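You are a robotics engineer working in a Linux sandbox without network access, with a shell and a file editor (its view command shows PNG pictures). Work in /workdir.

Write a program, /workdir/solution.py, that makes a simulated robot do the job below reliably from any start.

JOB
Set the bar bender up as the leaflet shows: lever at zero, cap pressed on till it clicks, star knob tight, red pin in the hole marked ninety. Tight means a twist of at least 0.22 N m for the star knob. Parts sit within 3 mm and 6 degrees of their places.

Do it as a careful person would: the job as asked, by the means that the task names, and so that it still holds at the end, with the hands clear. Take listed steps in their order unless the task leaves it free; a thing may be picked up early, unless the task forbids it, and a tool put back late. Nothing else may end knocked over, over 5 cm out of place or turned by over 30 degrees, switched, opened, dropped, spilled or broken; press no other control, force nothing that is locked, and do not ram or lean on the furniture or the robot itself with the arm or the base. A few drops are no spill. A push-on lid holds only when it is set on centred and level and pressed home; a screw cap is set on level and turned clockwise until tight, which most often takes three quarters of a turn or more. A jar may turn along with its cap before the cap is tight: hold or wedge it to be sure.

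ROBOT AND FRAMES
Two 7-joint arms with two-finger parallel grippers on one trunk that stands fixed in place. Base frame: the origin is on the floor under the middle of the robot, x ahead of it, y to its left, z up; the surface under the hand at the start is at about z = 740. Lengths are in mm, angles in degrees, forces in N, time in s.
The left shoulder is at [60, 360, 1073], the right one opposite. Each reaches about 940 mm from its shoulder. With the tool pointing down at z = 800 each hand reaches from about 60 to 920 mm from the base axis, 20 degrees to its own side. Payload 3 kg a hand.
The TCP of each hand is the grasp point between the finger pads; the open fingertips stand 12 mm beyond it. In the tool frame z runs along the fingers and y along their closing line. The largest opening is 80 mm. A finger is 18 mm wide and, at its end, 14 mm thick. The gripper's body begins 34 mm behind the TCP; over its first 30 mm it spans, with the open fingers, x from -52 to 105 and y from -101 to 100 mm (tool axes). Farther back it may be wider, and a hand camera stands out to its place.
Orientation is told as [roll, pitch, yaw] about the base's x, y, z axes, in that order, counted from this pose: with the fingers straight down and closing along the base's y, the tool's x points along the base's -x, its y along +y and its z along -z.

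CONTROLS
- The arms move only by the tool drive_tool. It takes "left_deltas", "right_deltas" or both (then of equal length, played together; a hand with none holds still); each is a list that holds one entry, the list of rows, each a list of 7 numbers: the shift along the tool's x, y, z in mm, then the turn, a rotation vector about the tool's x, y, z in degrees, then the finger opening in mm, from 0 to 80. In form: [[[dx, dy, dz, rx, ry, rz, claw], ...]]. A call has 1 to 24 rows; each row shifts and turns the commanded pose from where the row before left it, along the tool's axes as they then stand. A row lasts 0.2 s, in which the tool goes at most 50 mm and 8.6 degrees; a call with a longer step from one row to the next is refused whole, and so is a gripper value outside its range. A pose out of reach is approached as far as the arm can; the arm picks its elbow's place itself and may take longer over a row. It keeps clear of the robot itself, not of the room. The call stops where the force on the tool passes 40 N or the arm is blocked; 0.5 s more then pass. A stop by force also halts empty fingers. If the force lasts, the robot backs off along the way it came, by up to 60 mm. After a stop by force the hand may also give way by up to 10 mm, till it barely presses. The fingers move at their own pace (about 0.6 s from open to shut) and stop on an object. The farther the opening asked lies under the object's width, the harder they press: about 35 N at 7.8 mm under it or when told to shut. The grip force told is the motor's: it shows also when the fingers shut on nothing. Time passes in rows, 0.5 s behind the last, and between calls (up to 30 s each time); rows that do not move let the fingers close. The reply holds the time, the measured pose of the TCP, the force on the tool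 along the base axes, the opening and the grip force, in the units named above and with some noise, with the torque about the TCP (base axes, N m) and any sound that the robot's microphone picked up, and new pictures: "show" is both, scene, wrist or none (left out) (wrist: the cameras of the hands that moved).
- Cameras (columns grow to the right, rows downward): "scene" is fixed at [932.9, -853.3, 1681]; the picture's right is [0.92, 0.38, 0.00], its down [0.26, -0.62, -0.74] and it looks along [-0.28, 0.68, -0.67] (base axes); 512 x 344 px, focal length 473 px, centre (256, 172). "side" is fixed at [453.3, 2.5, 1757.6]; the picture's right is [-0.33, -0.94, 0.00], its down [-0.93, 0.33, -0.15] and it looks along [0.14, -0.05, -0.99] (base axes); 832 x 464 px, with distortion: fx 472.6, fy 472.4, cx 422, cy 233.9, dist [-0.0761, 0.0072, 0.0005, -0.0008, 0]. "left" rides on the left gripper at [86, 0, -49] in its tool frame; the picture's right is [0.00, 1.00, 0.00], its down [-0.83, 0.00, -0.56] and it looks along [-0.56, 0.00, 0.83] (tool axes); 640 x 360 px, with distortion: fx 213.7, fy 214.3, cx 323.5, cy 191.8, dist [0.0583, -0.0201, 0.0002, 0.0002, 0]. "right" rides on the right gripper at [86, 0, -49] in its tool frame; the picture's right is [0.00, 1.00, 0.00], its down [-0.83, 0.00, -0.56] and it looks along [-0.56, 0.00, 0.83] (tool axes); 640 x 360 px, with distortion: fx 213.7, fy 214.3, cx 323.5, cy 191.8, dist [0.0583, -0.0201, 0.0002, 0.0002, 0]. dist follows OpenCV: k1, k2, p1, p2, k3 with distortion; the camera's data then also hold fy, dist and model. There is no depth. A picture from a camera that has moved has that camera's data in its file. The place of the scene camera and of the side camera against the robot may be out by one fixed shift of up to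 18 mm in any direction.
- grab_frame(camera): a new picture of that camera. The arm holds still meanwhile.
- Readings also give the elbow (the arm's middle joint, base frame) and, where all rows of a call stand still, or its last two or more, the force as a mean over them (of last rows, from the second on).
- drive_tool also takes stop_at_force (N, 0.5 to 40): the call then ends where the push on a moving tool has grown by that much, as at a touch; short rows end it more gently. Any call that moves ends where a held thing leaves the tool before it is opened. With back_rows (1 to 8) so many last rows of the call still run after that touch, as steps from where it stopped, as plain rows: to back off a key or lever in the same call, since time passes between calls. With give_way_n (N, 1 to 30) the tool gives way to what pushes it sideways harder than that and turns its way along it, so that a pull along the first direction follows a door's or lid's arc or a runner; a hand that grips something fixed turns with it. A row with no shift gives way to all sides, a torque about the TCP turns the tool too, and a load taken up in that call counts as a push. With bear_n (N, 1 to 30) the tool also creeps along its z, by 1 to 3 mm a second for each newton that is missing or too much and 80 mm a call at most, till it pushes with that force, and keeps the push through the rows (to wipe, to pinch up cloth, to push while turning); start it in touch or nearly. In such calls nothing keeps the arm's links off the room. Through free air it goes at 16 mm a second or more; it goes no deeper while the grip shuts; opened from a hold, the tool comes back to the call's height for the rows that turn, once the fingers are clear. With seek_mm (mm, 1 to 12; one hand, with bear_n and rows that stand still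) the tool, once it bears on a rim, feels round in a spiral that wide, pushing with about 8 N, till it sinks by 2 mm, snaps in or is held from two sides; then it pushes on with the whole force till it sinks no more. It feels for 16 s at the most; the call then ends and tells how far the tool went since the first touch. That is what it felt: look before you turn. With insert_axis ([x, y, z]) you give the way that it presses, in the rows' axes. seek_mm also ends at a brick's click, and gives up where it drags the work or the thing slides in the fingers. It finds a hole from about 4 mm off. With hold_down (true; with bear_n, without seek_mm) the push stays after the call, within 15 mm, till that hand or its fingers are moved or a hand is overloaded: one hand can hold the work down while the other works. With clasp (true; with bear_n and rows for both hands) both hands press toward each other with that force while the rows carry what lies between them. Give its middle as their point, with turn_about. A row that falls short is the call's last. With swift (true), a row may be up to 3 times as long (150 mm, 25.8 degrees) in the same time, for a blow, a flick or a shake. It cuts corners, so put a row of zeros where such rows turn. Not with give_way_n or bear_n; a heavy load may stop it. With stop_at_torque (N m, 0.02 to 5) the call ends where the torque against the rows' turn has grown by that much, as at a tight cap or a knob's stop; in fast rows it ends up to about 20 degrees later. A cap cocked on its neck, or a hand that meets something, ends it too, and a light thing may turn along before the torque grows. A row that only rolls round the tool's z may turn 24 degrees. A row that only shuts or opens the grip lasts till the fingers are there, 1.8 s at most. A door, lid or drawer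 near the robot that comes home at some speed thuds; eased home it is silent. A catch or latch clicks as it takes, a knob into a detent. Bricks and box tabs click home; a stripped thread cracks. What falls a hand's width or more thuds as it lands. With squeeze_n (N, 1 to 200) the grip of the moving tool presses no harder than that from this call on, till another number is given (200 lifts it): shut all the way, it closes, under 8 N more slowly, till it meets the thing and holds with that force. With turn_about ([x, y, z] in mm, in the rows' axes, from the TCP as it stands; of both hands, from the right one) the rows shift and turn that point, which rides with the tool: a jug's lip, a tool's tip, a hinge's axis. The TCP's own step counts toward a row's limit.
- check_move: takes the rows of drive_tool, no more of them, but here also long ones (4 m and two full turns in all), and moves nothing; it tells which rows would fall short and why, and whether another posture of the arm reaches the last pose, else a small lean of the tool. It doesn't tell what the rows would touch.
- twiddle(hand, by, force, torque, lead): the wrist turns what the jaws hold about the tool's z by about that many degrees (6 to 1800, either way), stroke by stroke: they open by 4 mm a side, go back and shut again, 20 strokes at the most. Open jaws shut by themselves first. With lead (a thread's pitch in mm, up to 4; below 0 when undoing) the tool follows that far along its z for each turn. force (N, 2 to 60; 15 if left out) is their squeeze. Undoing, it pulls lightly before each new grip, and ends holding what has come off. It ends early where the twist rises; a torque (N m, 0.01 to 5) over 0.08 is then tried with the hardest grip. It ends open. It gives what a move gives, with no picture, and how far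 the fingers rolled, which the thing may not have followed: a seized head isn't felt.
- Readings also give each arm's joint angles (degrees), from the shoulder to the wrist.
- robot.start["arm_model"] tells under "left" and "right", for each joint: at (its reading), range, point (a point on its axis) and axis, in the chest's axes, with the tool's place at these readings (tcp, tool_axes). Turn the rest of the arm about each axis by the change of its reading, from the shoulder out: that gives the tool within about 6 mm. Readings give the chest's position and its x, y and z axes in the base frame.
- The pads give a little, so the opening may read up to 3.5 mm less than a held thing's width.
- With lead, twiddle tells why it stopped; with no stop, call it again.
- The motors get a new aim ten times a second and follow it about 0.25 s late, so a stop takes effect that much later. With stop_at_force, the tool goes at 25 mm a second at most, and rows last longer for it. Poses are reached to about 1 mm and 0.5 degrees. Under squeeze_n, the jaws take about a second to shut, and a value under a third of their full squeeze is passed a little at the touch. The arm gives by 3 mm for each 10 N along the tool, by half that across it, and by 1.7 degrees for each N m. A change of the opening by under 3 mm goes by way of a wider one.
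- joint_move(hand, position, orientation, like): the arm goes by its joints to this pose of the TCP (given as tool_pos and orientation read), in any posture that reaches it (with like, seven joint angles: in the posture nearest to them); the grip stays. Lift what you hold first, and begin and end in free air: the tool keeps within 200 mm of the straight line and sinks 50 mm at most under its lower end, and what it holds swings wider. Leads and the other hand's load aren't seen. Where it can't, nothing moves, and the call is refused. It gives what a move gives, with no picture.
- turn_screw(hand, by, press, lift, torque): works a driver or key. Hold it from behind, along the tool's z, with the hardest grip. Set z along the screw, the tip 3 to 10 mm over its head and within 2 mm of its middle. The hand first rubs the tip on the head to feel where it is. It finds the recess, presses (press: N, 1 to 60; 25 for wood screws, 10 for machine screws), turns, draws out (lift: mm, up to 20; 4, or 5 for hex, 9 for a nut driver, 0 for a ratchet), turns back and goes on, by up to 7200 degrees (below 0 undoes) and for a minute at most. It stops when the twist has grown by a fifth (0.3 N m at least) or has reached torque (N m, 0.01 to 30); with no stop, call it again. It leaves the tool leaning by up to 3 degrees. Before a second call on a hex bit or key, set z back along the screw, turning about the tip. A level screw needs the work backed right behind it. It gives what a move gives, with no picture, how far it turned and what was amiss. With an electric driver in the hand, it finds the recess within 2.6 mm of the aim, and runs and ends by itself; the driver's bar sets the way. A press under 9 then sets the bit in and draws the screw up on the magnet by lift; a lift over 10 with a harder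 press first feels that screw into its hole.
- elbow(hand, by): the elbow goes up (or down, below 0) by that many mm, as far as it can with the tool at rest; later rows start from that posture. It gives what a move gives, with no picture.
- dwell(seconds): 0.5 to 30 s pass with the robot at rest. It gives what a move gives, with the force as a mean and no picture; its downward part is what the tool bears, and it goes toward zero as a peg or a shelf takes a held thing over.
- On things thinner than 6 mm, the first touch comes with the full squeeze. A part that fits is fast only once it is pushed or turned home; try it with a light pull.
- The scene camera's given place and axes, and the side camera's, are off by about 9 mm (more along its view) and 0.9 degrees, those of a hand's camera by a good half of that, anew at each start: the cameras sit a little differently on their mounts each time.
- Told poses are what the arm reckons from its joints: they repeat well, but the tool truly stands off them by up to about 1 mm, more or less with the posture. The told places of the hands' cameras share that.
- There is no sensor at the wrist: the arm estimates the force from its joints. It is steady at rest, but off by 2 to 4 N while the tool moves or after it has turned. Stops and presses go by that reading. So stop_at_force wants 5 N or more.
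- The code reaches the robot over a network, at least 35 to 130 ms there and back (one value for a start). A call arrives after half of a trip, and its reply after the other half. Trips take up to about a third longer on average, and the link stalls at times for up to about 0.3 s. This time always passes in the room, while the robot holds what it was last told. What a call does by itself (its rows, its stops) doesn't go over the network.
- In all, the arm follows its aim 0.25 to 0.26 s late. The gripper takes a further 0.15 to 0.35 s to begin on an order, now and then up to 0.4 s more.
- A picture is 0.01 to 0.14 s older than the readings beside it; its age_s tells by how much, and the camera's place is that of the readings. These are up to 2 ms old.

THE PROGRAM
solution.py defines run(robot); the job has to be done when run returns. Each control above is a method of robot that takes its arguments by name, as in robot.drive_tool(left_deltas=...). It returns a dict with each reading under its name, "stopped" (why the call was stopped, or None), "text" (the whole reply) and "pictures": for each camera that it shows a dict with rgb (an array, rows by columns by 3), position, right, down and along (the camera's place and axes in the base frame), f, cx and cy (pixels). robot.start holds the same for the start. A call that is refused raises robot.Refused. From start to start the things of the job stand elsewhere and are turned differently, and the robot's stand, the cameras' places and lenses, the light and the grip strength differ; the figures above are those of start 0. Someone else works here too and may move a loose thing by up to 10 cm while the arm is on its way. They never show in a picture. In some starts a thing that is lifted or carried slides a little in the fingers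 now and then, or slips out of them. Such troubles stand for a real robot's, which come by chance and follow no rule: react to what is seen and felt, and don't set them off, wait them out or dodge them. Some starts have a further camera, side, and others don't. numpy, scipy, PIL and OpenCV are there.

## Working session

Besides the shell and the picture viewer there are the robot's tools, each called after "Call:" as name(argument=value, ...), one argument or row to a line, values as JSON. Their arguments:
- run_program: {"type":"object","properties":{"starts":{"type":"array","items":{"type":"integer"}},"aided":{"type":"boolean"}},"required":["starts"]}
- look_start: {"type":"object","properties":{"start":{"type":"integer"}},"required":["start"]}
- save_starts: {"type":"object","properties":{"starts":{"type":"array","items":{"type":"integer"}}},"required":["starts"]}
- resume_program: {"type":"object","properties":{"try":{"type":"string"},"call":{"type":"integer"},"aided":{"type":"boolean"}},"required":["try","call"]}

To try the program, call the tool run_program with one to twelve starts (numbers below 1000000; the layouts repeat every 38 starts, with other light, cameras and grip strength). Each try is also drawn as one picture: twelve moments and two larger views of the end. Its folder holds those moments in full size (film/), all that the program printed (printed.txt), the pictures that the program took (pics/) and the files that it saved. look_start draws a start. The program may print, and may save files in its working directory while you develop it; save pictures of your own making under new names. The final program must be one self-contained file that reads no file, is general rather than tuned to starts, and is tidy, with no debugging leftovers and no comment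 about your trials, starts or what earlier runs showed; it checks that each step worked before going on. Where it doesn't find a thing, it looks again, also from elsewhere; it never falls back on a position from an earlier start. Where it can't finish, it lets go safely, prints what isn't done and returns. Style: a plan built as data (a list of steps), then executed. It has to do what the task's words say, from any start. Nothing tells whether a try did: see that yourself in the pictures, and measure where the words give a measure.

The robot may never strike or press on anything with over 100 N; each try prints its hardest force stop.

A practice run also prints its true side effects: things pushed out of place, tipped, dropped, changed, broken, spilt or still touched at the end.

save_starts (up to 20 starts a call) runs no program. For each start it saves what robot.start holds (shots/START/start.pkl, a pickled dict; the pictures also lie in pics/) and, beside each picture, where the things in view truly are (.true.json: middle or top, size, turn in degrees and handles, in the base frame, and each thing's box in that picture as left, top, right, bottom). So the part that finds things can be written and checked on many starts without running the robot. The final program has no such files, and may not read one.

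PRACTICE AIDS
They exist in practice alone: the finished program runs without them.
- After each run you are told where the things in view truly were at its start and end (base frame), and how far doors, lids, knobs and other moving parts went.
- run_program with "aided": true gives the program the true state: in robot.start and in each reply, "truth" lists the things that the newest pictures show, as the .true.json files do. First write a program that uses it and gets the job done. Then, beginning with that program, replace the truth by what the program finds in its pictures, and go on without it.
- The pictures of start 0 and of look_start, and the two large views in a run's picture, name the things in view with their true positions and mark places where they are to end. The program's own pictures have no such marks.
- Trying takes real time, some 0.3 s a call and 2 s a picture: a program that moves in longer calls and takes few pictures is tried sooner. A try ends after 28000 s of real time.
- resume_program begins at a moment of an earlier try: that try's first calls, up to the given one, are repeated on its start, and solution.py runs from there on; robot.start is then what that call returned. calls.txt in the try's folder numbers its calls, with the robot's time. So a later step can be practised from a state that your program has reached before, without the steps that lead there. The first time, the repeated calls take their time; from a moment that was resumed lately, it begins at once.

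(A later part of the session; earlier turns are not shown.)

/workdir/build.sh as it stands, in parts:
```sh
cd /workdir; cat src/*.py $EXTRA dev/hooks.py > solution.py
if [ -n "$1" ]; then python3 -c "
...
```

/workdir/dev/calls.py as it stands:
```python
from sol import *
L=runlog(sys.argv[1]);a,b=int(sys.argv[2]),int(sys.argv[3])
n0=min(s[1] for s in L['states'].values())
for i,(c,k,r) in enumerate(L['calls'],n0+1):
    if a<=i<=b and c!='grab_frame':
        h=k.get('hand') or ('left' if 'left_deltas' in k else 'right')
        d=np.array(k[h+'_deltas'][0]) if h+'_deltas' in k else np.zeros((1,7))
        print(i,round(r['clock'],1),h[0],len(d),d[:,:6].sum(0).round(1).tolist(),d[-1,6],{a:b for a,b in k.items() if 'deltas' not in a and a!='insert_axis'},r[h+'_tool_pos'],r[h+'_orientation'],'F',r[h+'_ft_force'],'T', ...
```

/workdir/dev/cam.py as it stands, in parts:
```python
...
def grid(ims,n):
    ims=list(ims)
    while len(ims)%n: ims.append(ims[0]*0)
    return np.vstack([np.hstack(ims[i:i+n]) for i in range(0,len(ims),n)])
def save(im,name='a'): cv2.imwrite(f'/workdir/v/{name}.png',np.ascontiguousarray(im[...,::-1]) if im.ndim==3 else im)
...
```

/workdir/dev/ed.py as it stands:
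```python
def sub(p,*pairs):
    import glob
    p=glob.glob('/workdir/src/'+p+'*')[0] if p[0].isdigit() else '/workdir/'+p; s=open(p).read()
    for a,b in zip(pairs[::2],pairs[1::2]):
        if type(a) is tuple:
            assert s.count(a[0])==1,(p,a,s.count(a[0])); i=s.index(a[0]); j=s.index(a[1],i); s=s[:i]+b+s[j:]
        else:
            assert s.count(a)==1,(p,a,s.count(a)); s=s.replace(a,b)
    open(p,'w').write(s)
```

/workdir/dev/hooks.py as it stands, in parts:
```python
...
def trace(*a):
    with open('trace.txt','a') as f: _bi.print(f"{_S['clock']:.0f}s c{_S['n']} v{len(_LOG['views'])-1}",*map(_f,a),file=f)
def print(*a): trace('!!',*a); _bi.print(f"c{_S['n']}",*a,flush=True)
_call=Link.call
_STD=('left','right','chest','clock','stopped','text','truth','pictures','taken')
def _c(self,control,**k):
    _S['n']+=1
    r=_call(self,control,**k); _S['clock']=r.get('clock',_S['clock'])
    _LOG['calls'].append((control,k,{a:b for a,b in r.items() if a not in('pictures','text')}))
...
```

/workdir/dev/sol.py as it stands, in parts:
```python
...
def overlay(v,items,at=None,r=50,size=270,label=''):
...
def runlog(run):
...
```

Call:
run_program(
  starts=[5,6,7,9,10,13],
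  aided=true,
)

```text
start 5: the program ran to its end; ended at 345 s after 159 calls; force stops 0; side effects: none; picture: runs/020_start5/film.png
truly, at the start (base frame, mm): bending lever middle [618.0, -184.0, 762.0], turned -66.0 degrees; counter roller middle [728.0, 345.0, 753.0], turned -103.0 degrees; forming roll middle [599.0, 43.0, 753.0], turned 76.0 degrees; nylon washer middle [588.0, 281.0, 744.0], turned 172.0 degrees; stop block middle [646.0, -377.0, 758.0], turned 48.0 degrees; angle pin middle [760.0, -414.0, 768.0], turned -82.0 degrees; retaining cap middle [520.0, 240.0, 747.0], turned -20.0 degrees; star knob middle [792.0, 262.0, 754.0], turned 147.0 degrees; pin block middle [805.0, -320.0, 755.0], turned -90.0 degrees
truly, at the end (base frame, mm): bending lever middle [755.0, -76.0, 778.0], turned -90.0 degrees; counter roller middle [728.0, 345.0, 753.0], turned -103.0 degrees; forming roll middle [599.0, 43.0, 753.0], turned 76.0 degrees; nylon washer middle [588.0, 281.0, 744.0], turned 172.0 degrees; stop block middle [646.0, -377.0, 758.0], turned 48.0 degrees; angle pin middle [760.0, -414.0, 768.0], turned -82.0 degrees; retaining cap middle [520.0, 240.0, 747.0], turned -20.0 degrees; star knob middle [792.0, 262.0, 754.0], turned 147.0 degrees
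c67 Trying to tip counter roller: the counter roller has gone from its place.
c80 Trying to tip counter roller: the counter roller has gone from its place.
c93 Trying to tip counter roller: the counter roller has gone from its place.
c106 Trying to tip counter roller: the counter roller has gone from its place.
c119 Trying to tip counter roller: the counter roller has gone from its place.
c132 Trying to tip counter roller: the counter roller has gone from its place.
c145 Trying to tip counter roller: the counter roller has gone from its place.
c158 Trying to tip counter roller: the counter roller has gone from its place.
c159 Not done: tip counter roller.
c159 Not done: put the counter roller on the lever's stud.
c159 Not done: tip retaining cap.
c159 Not done: tip retaining cap.
c159 Not done: put the cap on the stud.
c159 Not done: press the cap till it clicks.
c159 Not done: tip forming roll.
c159 Not done: put the forming roll on the post.
c159 Not done: put the washer on the post.
c159 Not done: tip star knob.
c159 Not done: tip star knob.
c159 Not done: put the star knob on the post.
c159 Not done: tighten the star knob.
c159 Not done: tip stop block.
c159 Not done: put the stop block on its dowels.
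c159 Not done: tip angle pin.
c159 Not done: put the red pin in the hole marked 90.
c159 Not done: see that the lever is still at zero.
c159 Not done: inspect the bender.
c159 real 495 cpu 92

start 6: the program ran to its end; ended at 740 s after 362 calls; force stops 0; side effects: none; picture: runs/020_start6/film.png
truly, at the start (base frame, mm): bending lever middle [684.0, -143.0, 762.0], turned -25.0 degrees; counter roller middle [519.0, 174.0, 753.0], turned -16.0 degrees; forming roll middle [441.0, 131.0, 753.0], turned -55.0 degrees; nylon washer middle [720.0, 278.0, 744.0], turned 114.0 degrees; stop block middle [376.0, -17.0, 758.0], turned 5.0 degrees; angle pin middle [831.0, -311.0, 768.0], turned -176.0 degrees; retaining cap middle [595.0, 453.0, 747.0], turned -148.0 degrees; star knob middle [725.0, 472.0, 754.0], turned 85.0 degrees; pin block middle [705.0, -270.0, 755.0], turned -90.0 degrees
truly, at the end (base frame, mm): bending lever middle [655.0, -26.0, 778.0], turned -90.0 degrees; counter roller middle [655.0, 34.0, 779.0], turned 85.0 degrees; forming roll middle [441.0, 131.0, 753.0], turned -55.0 degrees; nylon washer middle [720.0, 278.0, 744.0], turned 114.0 degrees; stop block middle [376.0, -17.0, 758.0], turned 5.0 degrees; angle pin middle [831.0, -311.0, 768.0], turned -176.0 degrees; retaining cap middle [562.0, 352.0, 751.0], turned -156.0 degrees; star knob middle [725.0, 472.0, 754.0], turned 85.0 degrees
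c67 Trying to tip counter roller: the counter roller has gone from its place.
c80 Trying to tip counter roller: the counter roller has gone from its place.
c93 Trying to tip counter roller: the counter roller has gone from its place.
c115 tipped counter roller 90
c183 Trying to tip retaining cap: the left hand fell short by 23 mm (stopped in row 3 (left hand): the held thing left the tool; the commanded pose is now the measured one).
c197 Trying to tip retaining cap: the retaining cap has gone from its place.
c210 Trying to tip retaining cap: the retaining cap has gone from its place.
c223 Trying to tip retaining cap: the retaining cap has gone from its place.
c243 tipped retaining cap 90
c259 Trying to tip retaining cap: the fingers did not close on the retaining cap.
c274 Trying to tip retaining cap: the fingers did not close on the retaining cap.
c289 Trying to tip retaining cap: the fingers did not close on the retaining cap.
c304 Trying to tip retaining cap: the fingers did not close on the retaining cap.
c323 Trying to tip retaining cap: the retaining cap or a thing beside it lies differently now.
c329 Trying to tip retaining cap: the retaining cap has gone from its place.
c345 Trying to tip retaining cap: the fingers did not close on the retaining cap.
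c360 Trying to tip retaining cap: the fingers did not close on the retaining cap.
c362 Not done: tip retaining cap.
c362 Not done: put the cap on the stud.
c362 Not done: press the cap till it clicks.
c362 Not done: tip forming roll.
c362 Not done: put the forming roll on the post.
c362 Not done: put the washer on the post.
c362 Not done: tip star knob.
c362 Not done: tip star knob.
c362 Not done: put the star knob on the post.
c362 Not done: tighten the star knob.
c362 Not done: tip stop block.
c362 Not done: put the stop block on its dowels.
c362 Not done: tip angle pin.
c362 Not done: put the red pin in the hole marked 90.
c362 Not done: see that the lever is still at zero.
c362 Not done: inspect the bender.
c362 real 945 cpu 149

start 7: the program ran to its end; ended at 365 s after 160 calls; force stops 0; side effects: none; picture: runs/020_start7/film.png
truly, at the start (base frame, mm): bending lever middle [761.0, -186.0, 762.0], turned -3.0 degrees; counter roller middle [813.0, 346.0, 753.0], turned 166.0 degrees; forming roll middle [814.0, 427.0, 753.0], turned -124.0 degrees; nylon washer middle [734.0, 313.0, 744.0], turned 164.0 degrees; stop block middle [552.0, -178.0, 758.0], turned -134.0 degrees; angle pin middle [660.0, -243.0, 768.0], turned -173.0 degrees; retaining cap middle [740.0, 374.0, 747.0], turned -53.0 degrees; star knob middle [796.0, 235.0, 754.0], turned -102.0 degrees; pin block middle [805.0, -320.0, 755.0], turned -90.0 degrees
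truly, at the end (base frame, mm): bending lever middle [755.0, -77.0, 778.0], turned -90.0 degrees; counter roller middle [813.0, 346.0, 753.0], turned 166.0 degrees; forming roll middle [814.0, 427.0, 753.0], turned -124.0 degrees; nylon washer middle [734.0, 313.0, 744.0], turned 164.0 degrees; stop block middle [552.0, -178.0, 758.0], turned -134.0 degrees; angle pin middle [660.0, -243.0, 768.0], turned -173.0 degrees; retaining cap middle [740.0, 374.0, 747.0], turned -53.0 degrees; star knob middle [796.0, 235.0, 754.0], turned -102.0 degrees
c67 Trying to tip counter roller: the counter roller has gone from its place.
c80 Trying to tip counter roller: the counter roller has gone from its place.
c93 Trying to tip counter roller: the counter roller has gone from its place.
c106 Trying to tip counter roller: the counter roller has gone from its place.
c119 Trying to tip counter roller: the counter roller has gone from its place.
c132 Trying to tip counter roller: the counter roller has gone from its place.
c145 Trying to tip counter roller: the counter roller has gone from its place.
c158 Trying to tip counter roller: the counter roller has gone from its place.
c160 Not done: tip counter roller.
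c160 Not done: put the counter roller on the lever's stud.
c160 Not done: tip retaining cap.
c160 Not done: tip retaining cap.
c160 Not done: put the cap on the stud.
c160 Not done: press the cap till it clicks.
c160 Not done: tip forming roll.
c160 Not done: put the forming roll on the post.
c160 Not done: put the washer on the post.
c160 Not done: tip star knob.
c160 Not done: tip star knob.
c160 Not done: put the star knob on the post.
c160 Not done: tighten the star knob.
c160 Not done: tip stop block.
c160 Not done: put the stop block on its dowels.
c160 Not done: tip angle pin.
c160 Not done: put the red pin in the hole marked 90.
c160 Not done: see that the lever is still at zero.
c160 Not done: inspect the bender.
c160 real 487 cpu 100

start 9: the program ran to its end; ended at 342 s after 159 calls; force stops 0; side effects: none; picture: runs/020_start9/film.png
truly, at the start (base frame, mm): bending lever middle [606.0, -213.0, 762.0], turned -4.0 degrees; counter roller middle [542.0, 252.0, 753.0], turned 68.0 degrees; forming roll middle [657.0, 304.0, 753.0], turned -98.0 degrees; nylon washer middle [555.0, 382.0, 744.0], turned -93.0 degrees; stop block middle [532.0, -372.0, 758.0], turned 15.0 degrees; angle pin middle [687.0, -305.0, 768.0], turned -5.0 degrees; retaining cap middle [710.0, 194.0, 747.0], turned 15.0 degrees; star knob middle [804.0, 289.0, 754.0], turned 79.0 degrees; pin block middle [755.0, -320.0, 755.0], turned -90.0 degrees
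truly, at the end (base frame, mm): bending lever middle [706.0, -76.0, 778.0], turned -90.0 degrees; counter roller middle [555.0, 170.0, 753.0], turned 74.0 degrees; forming roll middle [657.0, 304.0, 753.0], turned -98.0 degrees; nylon washer middle [555.0, 382.0, 744.0], turned -93.0 degrees; stop block middle [532.0, -372.0, 758.0], turned 15.0 degrees; angle pin middle [687.0, -305.0, 768.0], turned -5.0 degrees; retaining cap middle [710.0, 194.0, 747.0], turned 15.0 degrees; star knob middle [804.0, 289.0, 754.0], turned 79.0 degrees
c67 Trying to tip counter roller: the counter roller has gone from its place.
c80 Trying to tip counter roller: the counter roller has gone from its place.
c93 Trying to tip counter roller: the counter roller has gone from its place.
c106 Trying to tip counter roller: the counter roller has gone from its place.
c119 Trying to tip counter roller: the counter roller has gone from its place.
c132 Trying to tip counter roller: the counter roller has gone from its place.
c145 Trying to tip counter roller: the counter roller has gone from its place.
c158 Trying to tip counter roller: the counter roller has gone from its place.
c159 Not done: tip counter roller.
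c159 Not done: put the counter roller on the lever's stud.
c159 Not done: tip retaining cap.
c159 Not done: tip retaining cap.
c159 Not done: put the cap on the stud.
c159 Not done: press the cap till it clicks.
c159 Not done: tip forming roll.
c159 Not done: put the forming roll on the post.
c159 Not done: put the washer on the post.
c159 Not done: tip star knob.
c159 Not done: tip star knob.
c159 Not done: put the star knob on the post.
c159 Not done: tighten the star knob.
c159 Not done: tip stop block.
c159 Not done: put the stop block on its dowels.
c159 Not done: tip angle pin.
c159 Not done: put the red pin in the hole marked 90.
c159 Not done: see that the lever is still at zero.
c159 Not done: inspect the bender.
c159 real 465 cpu 94

start 10: the program ran to its end; ended at 408 s after 184 calls; force stops 0; side effects: none; picture: runs/020_start10/film.png
truly, at the start (base frame, mm): bending lever middle [533.0, -221.0, 762.0], turned 7.0 degrees; counter roller middle [638.0, 172.0, 753.0], turned 70.0 degrees; forming roll middle [722.0, 147.0, 753.0], turned 101.0 degrees; nylon washer middle [419.0, 0.0, 744.0], turned 135.0 degrees; stop block middle [470.0, -325.0, 758.0], turned 109.0 degrees; angle pin middle [767.0, -345.0, 768.0], turned -164.0 degrees; retaining cap middle [396.0, 234.0, 747.0], turned 34.0 degrees; star knob middle [578.0, 361.0, 754.0], turned 143.0 degrees; pin block middle [705.0, -370.0, 755.0], turned -90.0 degrees
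truly, at the end (base frame, mm): bending lever middle [655.0, -127.0, 778.0], turned -90.0 degrees; counter roller middle [638.0, 172.0, 753.0], turned 70.0 degrees; forming roll middle [722.0, 147.0, 753.0], turned 101.0 degrees; nylon washer middle [419.0, 0.0, 744.0], turned 135.0 degrees; stop block middle [470.0, -325.0, 758.0], turned 109.0 degrees; angle pin middle [767.0, -345.0, 768.0], turned -164.0 degrees; retaining cap middle [396.0, 234.0, 747.0], turned 34.0 degrees; star knob middle [578.0, 361.0, 754.0], turned 143.0 degrees
c81 Trying to tip counter roller: the counter roller has gone from its place.
c96 Trying to tip counter roller: the counter roller has gone from its place.
c111 Trying to tip counter roller: the counter roller has gone from its place.
c124 Trying to tip counter roller: the counter roller has gone from its place.
c137 Trying to tip counter roller: the counter roller has gone from its place.
c152 Trying to tip counter roller: the counter roller has gone from its place.
c167 Trying to tip counter roller: the counter roller has gone from its place.
c182 Trying to tip counter roller: the counter roller has gone from its place.
c184 Not done: tip counter roller.
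c184 Not done: put the counter roller on the lever's stud.
c184 Not done: tip retaining cap.
c184 Not done: tip retaining cap.
c184 Not done: put the cap on the stud.
c184 Not done: press the cap till it clicks.
c184 Not done: tip forming roll.
c184 Not done: put the forming roll on the post.
c184 Not done: put the washer on the post.
c184 Not done: tip star knob.
c184 Not done: tip star knob.
c184 Not done: put the star knob on the post.
c184 Not done: tighten the star knob.
c184 Not done: tip stop block.
c184 Not done: put the stop block on its dowels.
c184 Not done: tip angle pin.
c184 Not done: put the red pin in the hole marked 90.
c184 Not done: see that the lever is still at zero.
c184 Not done: inspect the bender.
c184 real 520 cpu 95

start 13: the program ran to its end; ended at 392 s after 172 calls; force stops 0; side effects: none; picture: runs/020_start13/film.png
truly, at the start (base frame, mm): bending lever middle [629.0, -223.0, 762.0], turned 6.0 degrees; counter roller middle [586.0, 8.0, 753.0], turned -150.0 degrees; forming roll middle [558.0, 363.0, 753.0], turned -59.0 degrees; nylon washer middle [785.0, 364.0, 744.0], turned -53.0 degrees; stop block middle [623.0, -120.0, 758.0], turned -103.0 degrees; angle pin middle [730.0, -362.0, 768.0], turned 56.0 degrees; retaining cap middle [669.0, 431.0, 747.0], turned 4.0 degrees; star knob middle [777.0, 293.0, 754.0], turned -98.0 degrees; pin block middle [805.0, -320.0, 755.0], turned -90.0 degrees
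truly, at the end (base frame, mm): bending lever middle [754.0, -76.0, 778.0], turned -90.0 degrees; counter roller middle [586.0, 8.0, 753.0], turned -150.0 degrees; forming roll middle [558.0, 363.0, 753.0], turned -59.0 degrees; nylon washer middle [785.0, 364.0, 744.0], turned -53.0 degrees; stop block middle [623.0, -120.0, 758.0], turned -103.0 degrees; angle pin middle [730.0, -362.0, 768.0], turned 56.0 degrees; retaining cap middle [669.0, 431.0, 747.0], turned 4.0 degrees; star knob middle [777.0, 293.0, 754.0], turned -98.0 degrees
c73 Trying to tip counter roller: the counter roller has gone from its place.
c86 Trying to tip counter roller: the counter roller has gone from its place.
c99 Trying to tip counter roller: the counter roller has gone from its place.
c112 Trying to tip counter roller: the counter roller has gone from its place.
c127 Trying to tip counter roller: the counter roller has gone from its place.
c140 Trying to tip counter roller: the counter roller has gone from its place.
c155 Trying to tip counter roller: the counter roller has gone from its place.
c170 Trying to tip counter roller: the counter roller has gone from its place.
c172 Not done: tip counter roller.
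c172 Not done: put the counter roller on the lever's stud.
c172 Not done: tip retaining cap.
c172 Not done: tip retaining cap.
c172 Not done: put the cap on the stud.
c172 Not done: press the cap till it clicks.
c172 Not done: tip forming roll.
c172 Not done: put the forming roll on the post.
c172 Not done: put the washer on the post.
c172 Not done: tip star knob.
c172 Not done: tip star knob.
c172 Not done: put the star knob on the post.
c172 Not done: tighten the star knob.
c172 Not done: tip stop block.
c172 Not done: put the stop block on its dowels.
c172 Not done: tip angle pin.
c172 Not done: put the red pin in the hole marked 90.
c172 Not done: see that the lever is still at zero.
c172 Not done: inspect the bender.
c172 real 533 cpu 101
```

```bash
cd /workdir; sed -n '/step 6/,/!!/p' runs/020_start5/trace.txt | cut -c1-200; grep -B8 -m1 "did not close" runs/020_start6/trace.txt | cut -c1-200;  sed -n '/tipped counter/,/step 8/p' runs/020_start6/trace.txt | cut -c1-200; cd dev; python3 - <<'E'
from ed import sub
sub('dev/hooks.py','''def print(*a): trace('!!',*a); _bi.print(f"c{_S['n']}",*a,flush=True)''','''def print(*a):
    trace('!!',*a); t=str(a[0]); _S['sb']=_S.get('sb',0)+t.startswith('Trying')
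    if t.startswith('Not done'):
        if _S.get('nd'): return
        _S['nd']=1
    if not t.startswith(('Trying','tipped')): _bi.print(*a,*(['setbacks',_S['sb']] if t=='real' else []),flush=True)''')
E
```

```text
157s c57 v23 == step 6 tip counter roller
170s c64 v24 follow counter roller 0.90 0.90 [0.37 -0.81 0 0 0 0] E[0.7 -0.3 0.0]
170s c64 v24 follow star knob 0.82 0.82 [-0.23 -0.77 0 0 0 -1.04] E[0.6 -0.2 0.0]
174s c67 v25 follow counter roller 0.90 0.00 [0.06 -0.02 0 0 0 0] E[0.7 -0.3 0.0]
174s c67 v25 find counter roller 0.14 <675.0 375.6 740.0 yaw 0.0> False E[-53.0 30.6 0.0]
174s c67 v25 !! Trying to tip counter roller: the counter roller has gone from its place.
508s c236 v66 follow retaining cap 0.53 0.26 [0.10 0 0 0 0 0] E[0.6 -0.5 0.2 tilt 180/180]
513s c238 v66 grip 21.50 27.7 [5.60 -0.53 11.26]
528s c243 v66 !! tipped retaining cap 90
528s c243 v66 == step 9 tip retaining cap
544s c248 v68 find retaining cap 0.79 <559.4 359.1 750.6 yaw 117.5 tilt 90> True E[0.5 0.4 -0.4 tilt 90/90]
552s c254 v69 follow retaining cap 0.86 0.86 [-0.05 -0.03 0 0 0 0.18] E[0.5 0.4 -0.4 tilt 90/90]
556s c257 v70 follow retaining cap 0.84 0.82 [0.05 -0.09 0 0 0 -0.05] E[0.5 0.3 -0.4 tilt 90/90]
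561s c259 v70 grip 0.00 20.7 [25.22 1.75 -1.73]
561s c259 v70 !! Trying to tip retaining cap: the fingers did not close on the retaining cap.
277s c115 v37 !! tipped counter roller 90
277s c115 v37 == step 7 put the counter roller on the lever's stud
292s c120 v39 find counter roller 0.89 <506.3 -83.4 757.8 yaw -53.9 tilt 90> True E[0.4 -0.3 0.8 tilt 90/90]
292s c120 v39 plan left 14.61 <499.2 -67.2 764.5 yaw -67.8 lean 33 v> 54 <470.0 -120.0 759.5 yaw -120.0 lean -51 v>
312s c128 v40 follow counter roller 0.96 0.96 [-0.74 -0.62 0 0 0 -0.36] E[-0.3 -0.9 0.8 tilt 90/90]
316s c131 v41 follow counter roller 0.95 0.93 [0.03 -0.03 0 0 0 0.14] E[-0.3 -1.0 0.8 tilt 90/90]
322s c133 v41 grip 35.50 27.1 [2.96 -0.31 6.48]
329s c135 v42 hold 0.59 [-2.41 0.03 0.91 0.45 0.09 0.67] 35.50 E[-1.2 -2.0 -2.2 tilt 5/175] plate [0.27 -1.04 -0.05]
354s c145 v44 find counter roller 0.82 <475.0 -111.6 739.8 yaw 0.0> True E[1.0 0.4 -0.2 tilt 0/180]
354s c145 v44 plan left 1.71 <475.0 -111.6 758.8 yaw -50.0 lean 0 v> 54 <655.3 34.1 784.8 yaw -50.0 lean 0 v>
368s c153 v45 follow counter roller 0.93 0.93 [-0.92 -1.33 0 0 0 0] E[0.1 -1.0 -0.2 tilt 0/180]
372s c156 v46 follow counter roller 0.91 0.90 [0.04 -0.09 0 0 0 0] E[0.2 -1.1 -0.2 tilt 0/180]
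377s c158 v46 grip 34.80 26.8 [-0.14 0.11 2.58]
383s c160 v47 hold 0.90 [0.16 0.32 -0.47 0.05 0.07 0] 34.80 E[-0.4 -1.0 0.3 tilt 0/180] plate [-0.49 -0.22 -0.14]
387s c163 v47 line [0.22 -0.35 -0.23 0.14 -0.21 -0.26]
391s c164 v47   * drive_tool {'stop_at_force': 8} row 18 (left hand): touch {} [-1.4, -1.6, -1.0] [0.05, 0.13, -0.2] 34.80
391s c164 v47 down [-0.08 -1.05 0.57 0.08 -0.13 -0.26] [-1.40 -1.60 -1.00]
395s c167 v48 on seat counter roller 0.69 0.54 [-0.05 -0.55 0 0 0 0] E[0.3 -0.4 -0.2 tilt 0/180]
395s c167 v48 == step 8 tip retaining cap
```

```bash
cd /workdir/dev; cat > show.py <<'E'
from sol import *
ims=[]
for a in sys.argv[1:]:
    run,*vs=a.split(',');L=runlog(run)
    for i in vs: ims.append(overlay(L['V'](int(i)),[],None,0,480,run+' v'+i))
save(grid(ims,min(3,len(ims)) if len(ims)!=4 else 2))
E
python3 show.py 20.5,24,25 20.6,42,70; python3 calls.py 20.6 252 259
```

```text
Traceback (most recent call last):
  File "/workdir/dev/calls.py", line 8, in <module>
    print(i,round(r['clock'],1),h[0],len(d),d[:,:6].sum(0).round(1).tolist(),d[-1,6],{a:b for a,b in k.items() if 'deltas' not in a and a!='insert_axis'},r[h+'_tool_pos'],r[h+'_orientation'],'F',r[h+'_ft_force'],'T',r[h+'_torque'],r[h+'_gripper_width'],r[h+'_gripper_force'],*([r[h+'_joint angles']] if len(sys.argv)>4 else []))
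                  ~^^^^^^^^^
KeyError: 'clock'
```

View /workdir/v/a.png

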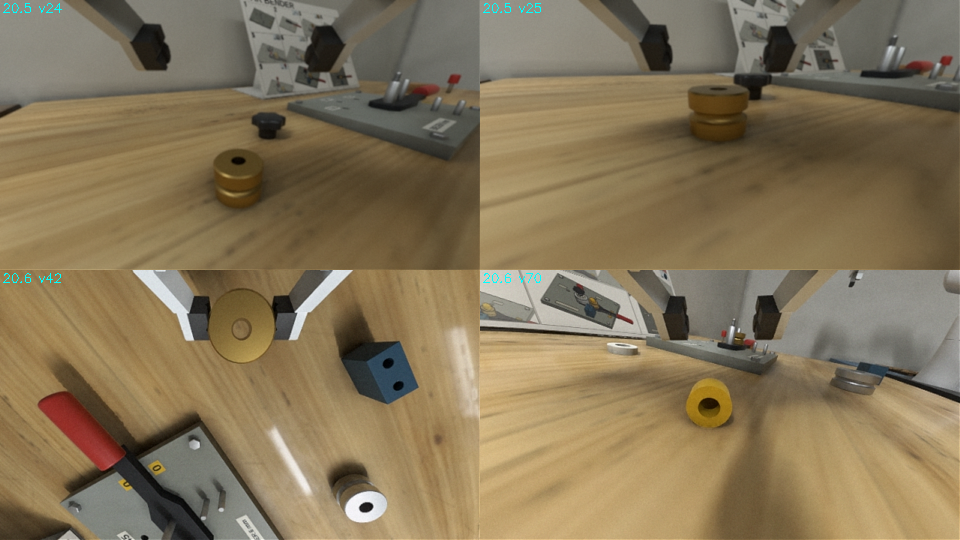

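```bash
cd /workdir && wc -l src/*.py dev/*.py && cat build.sh && cat src/10_geometry.py src/20_things.py
```

```text
   240 src/10_geometry.py
   141 src/20_things.py
   331 src/30_vision.py
   168 src/40_arm.py
   316 src/50_bench.py
   481 src/60_job.py
    76 dev/ba0.py
    18 dev/ba1.py
    31 dev/ba2.py
    36 dev/base.py
     8 dev/calls.py
    31 dev/cam.py
    13 dev/e1.py
    21 dev/e2.py
    29 dev/e3.py
     9 dev/ed.py
    97 dev/hooks.py
    14 dev/hs.py
     6 dev/show.py
    50 dev/sol.py
    14 dev/t1.py
     8 dev/t10.py
    10 dev/t11.py
    11 dev/t12.py
    12 dev/t13.py
    44 dev/t2.py
    24 dev/t3.py
     9 dev/t4.py
     8 dev/t5.py
    17 dev/t6.py
    18 dev/t7.py
     6 dev/t8.py
    46 dev/t9.py
    14 dev/x1.py
    24 dev/x2.py
  2381 total
cd /workdir; cat src/*.py $EXTRA dev/hooks.py > solution.py
if [ -n "$1" ]; then python3 -c "
import pickle,glob
r,_,st='$1'.partition('.')
f=glob.glob('runs/%03d_start%s/log.pkl'%(int(r),st or '*'))[0]
s=pickle.load(open(f,'rb'))['states'][$2]
open('solution.py','a').write('_RESUME=%r\n'%(s,));print(f,'resume at call',s[1])"; fi
python3 -c "import solution"
"""Sets up the bar bender as its leaflet shows.

The hand cameras are calibrated on the base plate. Every part is found by fitting a 3-D model
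to the pictures, measured again in the fingers, lowered into its place and checked there.
Lengths are in mm and angles in degrees; poses are 4 x 4 matrices.
"""
import itertools
from dataclasses import dataclass, replace
from functools import cached_property, lru_cache
from typing import Callable

import cv2
import numpy as np
from scipy.ndimage import gaussian_filter1d
from scipy.spatial import ConvexHull
from scipy.spatial.transform import Rotation

inv = np.linalg.inv
norm = np.linalg.norm
X, Y, Z = np.eye(3)


class Setback(Exception):
    """A step did not work out."""


# ---------------------------------------------------------------- poses

def unit(v):
    return v / np.maximum(norm(v, axis=-1, keepdims=True), 1e-9)


def pose_of(rotation, position):
    pose = np.eye(4)
    pose[:3, :3], pose[:3, 3] = rotation, position
    return pose


def shift(x=0.0, y=0.0, z=0.0):
    return pose_of(np.eye(3), (x, y, z))


def turn(x=0.0, y=0.0, z=0.0):
    """The pose that turns by this rotation vector."""
    return pose_of(cv2.Rodrigues(np.radians([x, y, z], dtype=float))[0], 0)


def apply(pose, points):
    return np.asarray(points, float) @ pose[:3, :3].T + pose[:3, 3]


def rotation_vector(pose):
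    return Rotation.from_matrix(pose[:3, :3]).as_rotvec(degrees=True)


def yaw_of(pose):
    return np.degrees(np.arctan2(pose[1, 0], pose[0, 0]))


def level(pose):
    return shift(*pose[:3, 3]) @ turn(z=yaw_of(pose))


def angle_between(a, b):
    return np.degrees(np.arccos(np.clip(unit(a) @ unit(b), -1, 1)))


def tilt_of(pose):
    return angle_between(pose[:3, 2], Z)


def nudged(pose, step):
    """The pose shifted by step[:3] and turned in place by step[3:], both in the outer axes."""
    return pose_of(turn(*step[3:])[:3, :3] @ pose[:3, :3], pose[:3, 3] + step[:3])


def step_between(a, b):
    return np.r_[b[:3, 3] - a[:3, 3], rotation_vector(b @ inv(a))]


# ---------------------------------------------------------------- shapes

COLOURS = ("red", "blue", "black", "dark", "white", "grey", "pale", "yellow", "brass", "brown", "shade", "wood")
SIDE_COLOURS = {"pale": "", "brass": "", "black": "dark"}  # shiny sides mirror what is round them


def circle(radius, x=0.0, y=0.0, corners=40):
    angles = np.arange(corners) * 2 * np.pi / corners
    return np.c_[x + radius * np.cos(angles), y + radius * np.sin(angles)]


def rectangle(length, width, x=0.0, y=0.0):
    return np.array([(1, 1), (-1, 1), (-1, -1), (1, -1)]) * (length / 2, width / 2) + (x, y)


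def at_height(outline, z):
    return np.c_[outline, np.full(len(outline), float(z))]


class Solid:
    """An outline drawn up from `low` to `high`, with its lower and upper edges rounded off by `bevels`."""

    def __init__(self, outline, low, high, colour=None, bevels=(0, 0), place=np.eye(4)):
        outline = np.asarray(outline, float)
        inward = unit(outline.mean(0) - outline)
        rings = []
        for z, bevel, way in ((low, bevels[0], -1), (high, bevels[1], 1)):
            for angle in np.radians((0, 30, 60, 90) if bevel else (0,))[::way]:
                rings.append(at_height(outline + inward * bevel * (1 - np.cos(angle)),
                                       z - way * bevel * (1 - np.sin(angle))))
        self.rings, self.axis = apply(place, rings), place[:3, 2]
        self.corners = self.rings.reshape(-1, 3)
        self.planes = np.unique(ConvexHull(self.corners).equations.round(3), axis=0)
        self.middle = self.corners.mean(0)
        self.radius = norm(self.corners - self.middle, axis=1).max()
        self.colour = colour

    def lines(self):
        """Yields the edges as: start, end, and the normals of the two faces that meet there."""
        ahead = np.roll(self.rings, -1, 1)
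        sides = unit(np.cross((ahead - self.rings)[:-1], np.diff(self.rings, axis=0)))
        top = np.broadcast_to(self.axis, sides[:1].shape)
        faces = np.concatenate([-top, sides, top])
        for k, ring in enumerate(self.rings):
            yield from zip(ring, ahead[k], faces[k], faces[k + 1])
        for k, side in enumerate(sides):
            yield from zip(self.rings[k], self.rings[k + 1], np.roll(side, 1, 0), side)

    def surface(self, spacing):
        """Points strewn over the surface, with their normals."""
        ends = [np.broadcast_to(ring.mean(0), ring.shape)[None] for ring in self.rings[[0, -1]]]
        rings = np.concatenate([ends[0], self.rings, ends[1]])
        ahead = np.roll(rings, -1, 1)
        triangles = np.concatenate([np.stack([rings[:-1], ahead[:-1], ahead[1:]], 2),
                                    np.stack([rings[:-1], ahead[1:], rings[1:]], 2)]).reshape(-1, 3, 3)
        normals = np.cross(triangles[:, 1] - triangles[:, 0], triangles[:, 2] - triangles[:, 0])
        area = np.cumsum(norm(normals, axis=1)) / 2
        chosen = np.searchsorted(area, np.arange(spacing ** 2 / 2, area[-1], spacing ** 2))
        mix = np.random.default_rng(0).dirichlet((1, 1, 1), len(chosen))
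        return np.einsum("ij,ijk->ik", mix, triangles[chosen]), unit(normals[chosen])

    def distances(self, points):
        """About how far outside the solid the points are."""
        return (points @ self.planes[:, :3].T + self.planes[:, 3]).max(1)

    def hides(self, points, eye, skin=0.1):
        """Which of the points lie behind or inside this solid, grown by `skin`, seen from the eye."""
        start = points @ self.planes[:, :3].T + self.planes[:, 3] - skin
        slope = (eye - points) @ self.planes[:, :3].T
        crossing = -start / np.where(np.abs(slope) < 1e-9, 1e-9, slope)
        return np.where(slope < 0, crossing, 0).max(1) < np.where(slope >= 0, crossing, 1).min(1)


@dataclass
class Mark:
    """A label or the mouth of a hole on a level face of a shape's first solid, which looks up or down."""
    outline: np.ndarray
    z: float
    colour: str = None
    facing: int = 1

    def lines(self):
        ring = at_height(self.outline, self.z)
        for start, end in zip(ring, np.roll(ring, -1, 0)):
            yield start, end, self.facing * Z, self.facing * Z

    def covers(self, points):
        low, high = self.outline.min(0) - 1, self.outline.max(0) + 1
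        return (np.abs(points[:, 2] - self.z) < 0.5) & ((points[:, :2] > low) & (points[:, :2] < high)).all(1)

    def surface(self, _spacing):
        rim = self.outline[::len(self.outline) // 4]
        return at_height((rim + self.outline.mean(0)) / 2, self.z), np.tile(self.facing * Z, (len(rim), 1))


def bore(radius, height, x=0.0, y=0.0, colour="shade"):
    mouth = circle(radius, x, y, 32)
    return [Mark(mouth, height, colour), Mark(mouth, 0, colour, -1)]


class Shape:
    """Solids and marks, sampled into the edge points and coloured points that a camera may see."""

    def __init__(self, solids, marks=(), spacing=2.5):
        self.solids = solids
        self.corners = np.vstack([solid.corners for solid in solids])
        self.is_round = all(solid.distances(apply(turn(z=30), solid.corners)).max() < 0.2 for solid in solids)
        shown = [(index, solid) for index, solid in enumerate(solids) if solid.colour]
        edges, spots = [], []
        for owner, source in shown + [(0, mark) for mark in marks]:
            for start, end, one, other in source.lines():
                count = max(1, round(norm(end - start) / spacing))
                sharp = isinstance(source, Mark) or one @ other < 0.5
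                edges += [[*(start + (end - start) * (k + 0.5) / count), *(end - start) / count,
                           *one, *other, sharp, owner] for k in range(count)]
            if source.colour:
                points, normals = source.surface(1.6 * spacing)
                colours = np.where(np.abs(normals[:, 2]) < 0.9, SIDE_COLOURS.get(source.colour, source.colour),
                                   source.colour)
                bare = ~np.any([colours == "", *(mark.covers(points) for mark in marks if mark is not source)], 0)
                spots += [[*point, *normal, COLOURS.index(colour), owner]
                          for point, normal, colour in zip(points[bare], normals[bare], colours[bare])]
        self.edges, self.spots = np.array(edges), np.array(spots)

    def heights(self, pose):
        """The lowest and the highest z of the shape in this pose."""
        heights = apply(pose, self.corners)[:, 2]
        return heights.min(), heights.max()

    def _unhidden(self, rows, pose, view):
        eye = apply(inv(pose), view.eye)
        seen = view.shows(apply(pose, rows[:, :3]), self)
        for index, solid in enumerate(self.solids):
            others = rows[:, -1] != index
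            seen[others] &= ~solid.hides(rows[others, :3], eye)
        return rows[seen]

    def seen_edges(self, pose, view):
        """Middles and spans, in the shape's own frame, of the bits of edge that the view shows."""
        sight = unit(apply(inv(pose), view.eye) - self.edges[:, :3])
        one, other = ((sight * self.edges[:, k:k + 3]).sum(1) for k in (6, 9))
        outline = (one > 0) != (other > 0)
        crease = (self.edges[:, 12] > 0) & (np.minimum(one, other) > 0.15)
        edges = self._unhidden(self.edges[outline | crease], pose, view)
        return edges[:, :3], edges[:, 3:6]

    def seen_spots(self, pose, view):
        """The points that the view shows, their colours, and which share they are of those facing it."""
        sight = unit(apply(inv(pose), view.eye) - self.spots[:, :3])
        facing = self.spots[(sight * self.spots[:, 3:6]).sum(1) > 0.3]
        spots = self._unhidden(facing, pose, view)
        return spots[:, :3], spots[:, 6].astype(int), len(spots) / max(1, len(facing))


def box(x, y, z, colour=None, place=np.eye(4)):
    """A solid that spans the three ranges."""
    outline = rectangle(abs(x[1] - x[0]), abs(y[1] - y[0]), np.mean(x), np.mean(y))
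    return Solid(outline, *z, colour, place=place)


# ---------------------------------------------------------------- the things of the job

TABLE_Z = 740.0
PLATE_THICKNESS = 16.0
HOLE_90 = (66.9, 20.7)

PLATE = Shape(
    [box((-95, 115), (-135, 115), (-PLATE_THICKNESS, 0), "grey"),
     Solid(circle(7.7, corners=16), 0, 44.5), Solid(circle(4, corners=12), 44.5, 58),
     *(Solid(circle(4, x, -43.1, 12), 0, 22) for x in (-46.2, -70.2)),
     *(Solid(circle(7.5, x, y, 8), 0, 5) for x in (-81, 101) for y in (-121, 101))],
    [*(Mark(rectangle(15.3, 26.2, x, y), 0.4, "white") for x, y in ((89.25, 27.3), (82.35, -43.7), (43.85, 82.4))),
     *(Mark(rectangle(15.3, 16, x, -115.1), 0.4, "yellow") for x in (-22, 22)),
     *(Mark(circle(5.1, x, y, 16), 0, "shade") for x, y in (HOLE_90, (61.8, -32.8), (32.8, 61.9))),
     Mark(rectangle(16.2, 75.4, -70.1, 40.1), 0.4, "white")],
    spacing=5)

LEVER = Shape(
    [Solid([(-22, -12), (-12, -22), (62, -22), (85, -10), (85, 10), (62, 22), (-12, 22), (-22, 12)], 0, 10, "black"),
     box((70, 160), (-10, 10), (0, 10), "black"),
     Solid(circle(12), 151, 235, "red", (2, 4), shift(z=12) @ turn(y=90)),
     Solid(circle(5, 46.5, 0, 20), 10, 45, "pale", (0, 0.8))],
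    bore(8.3, 10, colour=None), spacing=4)
ROLLER = Shape([Solid(circle(18, corners=48), 0, 26, "brass", (1, 1))], bore(5.4, 26))
ROLL = Shape([Solid(circle(24.6, corners=56), 0, 26, "pale")], bore(8.3, 26), spacing=3)
WASHER = Shape([Solid(circle(16), 0, 9, "pale")], bore(8.3, 9, colour=None), spacing=2)
CAP = Shape([Solid(circle(10.8), 0, 14.8, "yellow", (0, 1.2))], bore(5.5, 0, colour=None)[1:], spacing=1.5)
STAR = circle(19.7 - 1.7 * np.cos(6 * np.arange(72) * np.pi / 36), corners=72)
KNOB = Shape([Solid(STAR, 16, 28, "black", (1.5, 1.5)), Solid(circle(11.8, corners=32), 0, 16, "black")])
BLOCK = Shape([box((-14, 14), (-24, 24), (0, 36), "blue")], bore(4.4, 36, 0, 12) + bore(4.4, 36, 0, -12), spacing=3)
PIN = Shape([Solid(circle(10.5), 29, 56, "red", (3.6, 4)), Solid(circle(4.6, corners=20), 0, 29, "pale")], spacing=2)
HOLDER = Shape([box((-25, 25), (-25, 25), (0, 30), "brown")], bore(5.5, 30)[:1], spacing=4)
LEAFLET_LEAN = turn(y=-63)
LEAFLET = Shape([box((0, 297), (-210, 210), (-0.4, 0), "grey", LEAFLET_LEAN),
                 box((0, 297), (-210, 210), (-8, -1), place=LEAFLET_LEAN)], spacing=12)


@dataclass
class Fixture:
    """A large thing that stays where it is, with the patches of colour that tell it from above."""
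    name: str
    shape: Shape
    pattern: list
    yaws: range
    middle: tuple = (0, 0)
    flips: tuple = (0,)


BASE = Fixture("base plate", PLATE,
               [("grey", rectangle(200, 240, 10, -10)), *(("grey", rectangle(20, 230, x, -10)) for x in (-85, 105)),
                *(("grey", rectangle(190, 20, 10, y)) for y in (-125, 105)),
                *(("wood", rectangle(14, 230, x, -10)) for x in (-108, 128)),
                *(("wood", rectangle(190, 14, 10, y)) for y in (-150, 130))],
               range(-90, 90, 4), (10, -10), (0, 180))
SHEET = Fixture("leaflet", LEAFLET,
                [*(("grey", rectangle(40, 130, 24, y)) for y in (-135, 0, 135)), ("wood", rectangle(14, 410, -10)),
                 *(("wood", rectangle(20, 22, 8, y)) for y in (-232, 232))], range(-45, 46, 3))


@dataclass
class Rest:
    """A way to lie on the table, and a spot of the thing, of this colour and radius, that shows then."""
    attitude: np.ndarray
    cue: tuple
    colour: str
    size: float
    yaws: range = range(1)
    slide: tuple = ()


@dataclass(eq=False)
class Thing:
    """A loose thing. A part of the bender also tells how it is held and where it belongs."""
    name: str
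    shape: Shape
    rests: list                 # upright first, then as it may lie after a fall
    pinch: tuple = None         # where the middle of the pads goes
    grips: tuple = ()           # the hand's yaws against the part, each with the width between the pads
    seat: np.ndarray = None     # its pose on its carrier
    carrier: "Thing" = None     # the plate, if none is named
    alike: range = range(1)     # turns that leave it as good as the same
    entry: float = 0.0          # height over its seat at which the close fit begins
    proud: float = 0.0          # height over its seat at which it rests till it is pressed or screwed home
    seek: float = 4.0           # how widely it may be rubbed round to find the fit
    steady: float = 45.0        # greatest tilt from which it settles upright

    def resting(self, attitude):
        return shift(z=-self.shape.heights(attitude)[0]) @ attitude


UPRIGHT, ON_ITS_SIDE, UPSIDE_DOWN = np.eye(4), turn(y=90), turn(y=180)
ROUND = range(0, 360, 10)
HALF_TURN, FULL_TURN = range(0, 180, 15), range(0, 360, 15)
FACING_THE_ROBOT = range(90, 270, 15)


def grips(yaws, width):
    return tuple((yaw, width) for yaw in yaws)


BENDING_LEVER = Thing(
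    "bending lever", LEVER, [Rest(UPRIGHT, (193, 0, 14), "red", 12, range(0, 360, 5), tuple(range(-40, 41, 8)))],
    (46.5, 0, 33), grips((90, 270), 10), turn(z=-90), entry=44.5, seek=0)
LEVER_HANDLE = replace(BENDING_LEVER, pinch=(185, 0, 13), grips=grips((0, 180), 24))
COUNTER_ROLLER = Thing(
    "counter roller", ROLLER,
    [Rest(UPRIGHT, (0, 0, 26), "shade", 5), Rest(ON_ITS_SIDE, (0, 0, 13), "yellow", 14, FACING_THE_ROBOT)],
    (0, 0, 16), grips(ROUND, 36), shift(46.5, 0, 10), BENDING_LEVER, ROUND, entry=35)
RETAINING_CAP = Thing(
    "retaining cap", CAP,
    [Rest(UPRIGHT, (0, 0, 8), "yellow", 11), Rest(UPSIDE_DOWN, (0, 0, 7), "yellow", 11),
     Rest(ON_ITS_SIDE, (0, 0, 7.5), "yellow", 10, FULL_TURN)],
    (0, 0, 9), grips(ROUND, 22), shift(46.5, 0, 36), BENDING_LEVER, ROUND, entry=9, proud=1)
FORMING_ROLL = Thing(
    "forming roll", ROLL,
    [Rest(UPRIGHT, (0, 0, 26), "shade", 8), Rest(ON_ITS_SIDE, (0, 0, 13), "pale", 18, FACING_THE_ROBOT)],
    (0, 0, 17), grips(ROUND, 50), shift(z=10), alike=ROUND, entry=34.5)
NYLON_WASHER = Thing(
    "nylon washer", WASHER,
    [Rest(UPRIGHT, (0, 0, 7), "white", 16), Rest(ON_ITS_SIDE, (0, 0, 4.5), "white", 10, FACING_THE_ROBOT)],
    (0, 0, 4.5), grips(ROUND, 32), shift(z=36), alike=ROUND, entry=8.5)
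STAR_KNOB = Thing(
    "star knob", KNOB,
    [Rest(UPRIGHT, (0, 0, 21), "black", 16, range(0, 60, 10)), Rest(UPSIDE_DOWN, (0, 0, 16), "black", 16, range(0, 60, 10)),
     Rest(ON_ITS_SIDE @ turn(z=30), (0, 0, 17), "black", 16, FULL_TURN),
     Rest(turn(y=63) @ turn(z=30), (0, 0, 17), "black", 16, FULL_TURN)],
    (0, 0, 22), grips(ROUND, 39), shift(z=45), alike=ROUND, entry=13, proud=7.3, steady=28)
STOP_BLOCK = Thing(
    "stop block", BLOCK,
    [Rest(UPRIGHT, (0, 0, 20), "blue", 16, HALF_TURN), Rest(ON_ITS_SIDE, (0, 0, 18), "blue", 16, FACING_THE_ROBOT),
     Rest(ON_ITS_SIDE @ turn(z=90), (0, 0, 18), "blue", 16, FACING_THE_ROBOT)],
    (0, 0, 26), grips((90, 270), 28) + grips((0, 180), 48), shift(-58.2, -43.1) @ turn(z=90),
    alike=range(0, 360, 180), entry=22, steady=30)
ANGLE_PIN = Thing(
    "angle pin", PIN, [Rest(UPRIGHT, (0, 0, 43), "red", 11), Rest(turn(y=84), (0, 0, 43), "red", 11, FULL_TURN)],
    (0, 0, 44), grips(ROUND, 22), shift(*HOLE_90, -PLATE_THICKNESS), alike=ROUND, entry=16, steady=4)
PIN_BLOCK = Thing("pin block", HOLDER, [Rest(UPRIGHT, (0, 0, 30), "shade", 5, range(0, 90, 10))])
THINGS = (BENDING_LEVER, STOP_BLOCK, PIN_BLOCK, FORMING_ROLL, COUNTER_ROLLER, STAR_KNOB, NYLON_WASHER,
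          RETAINING_CAP, ANGLE_PIN)
```

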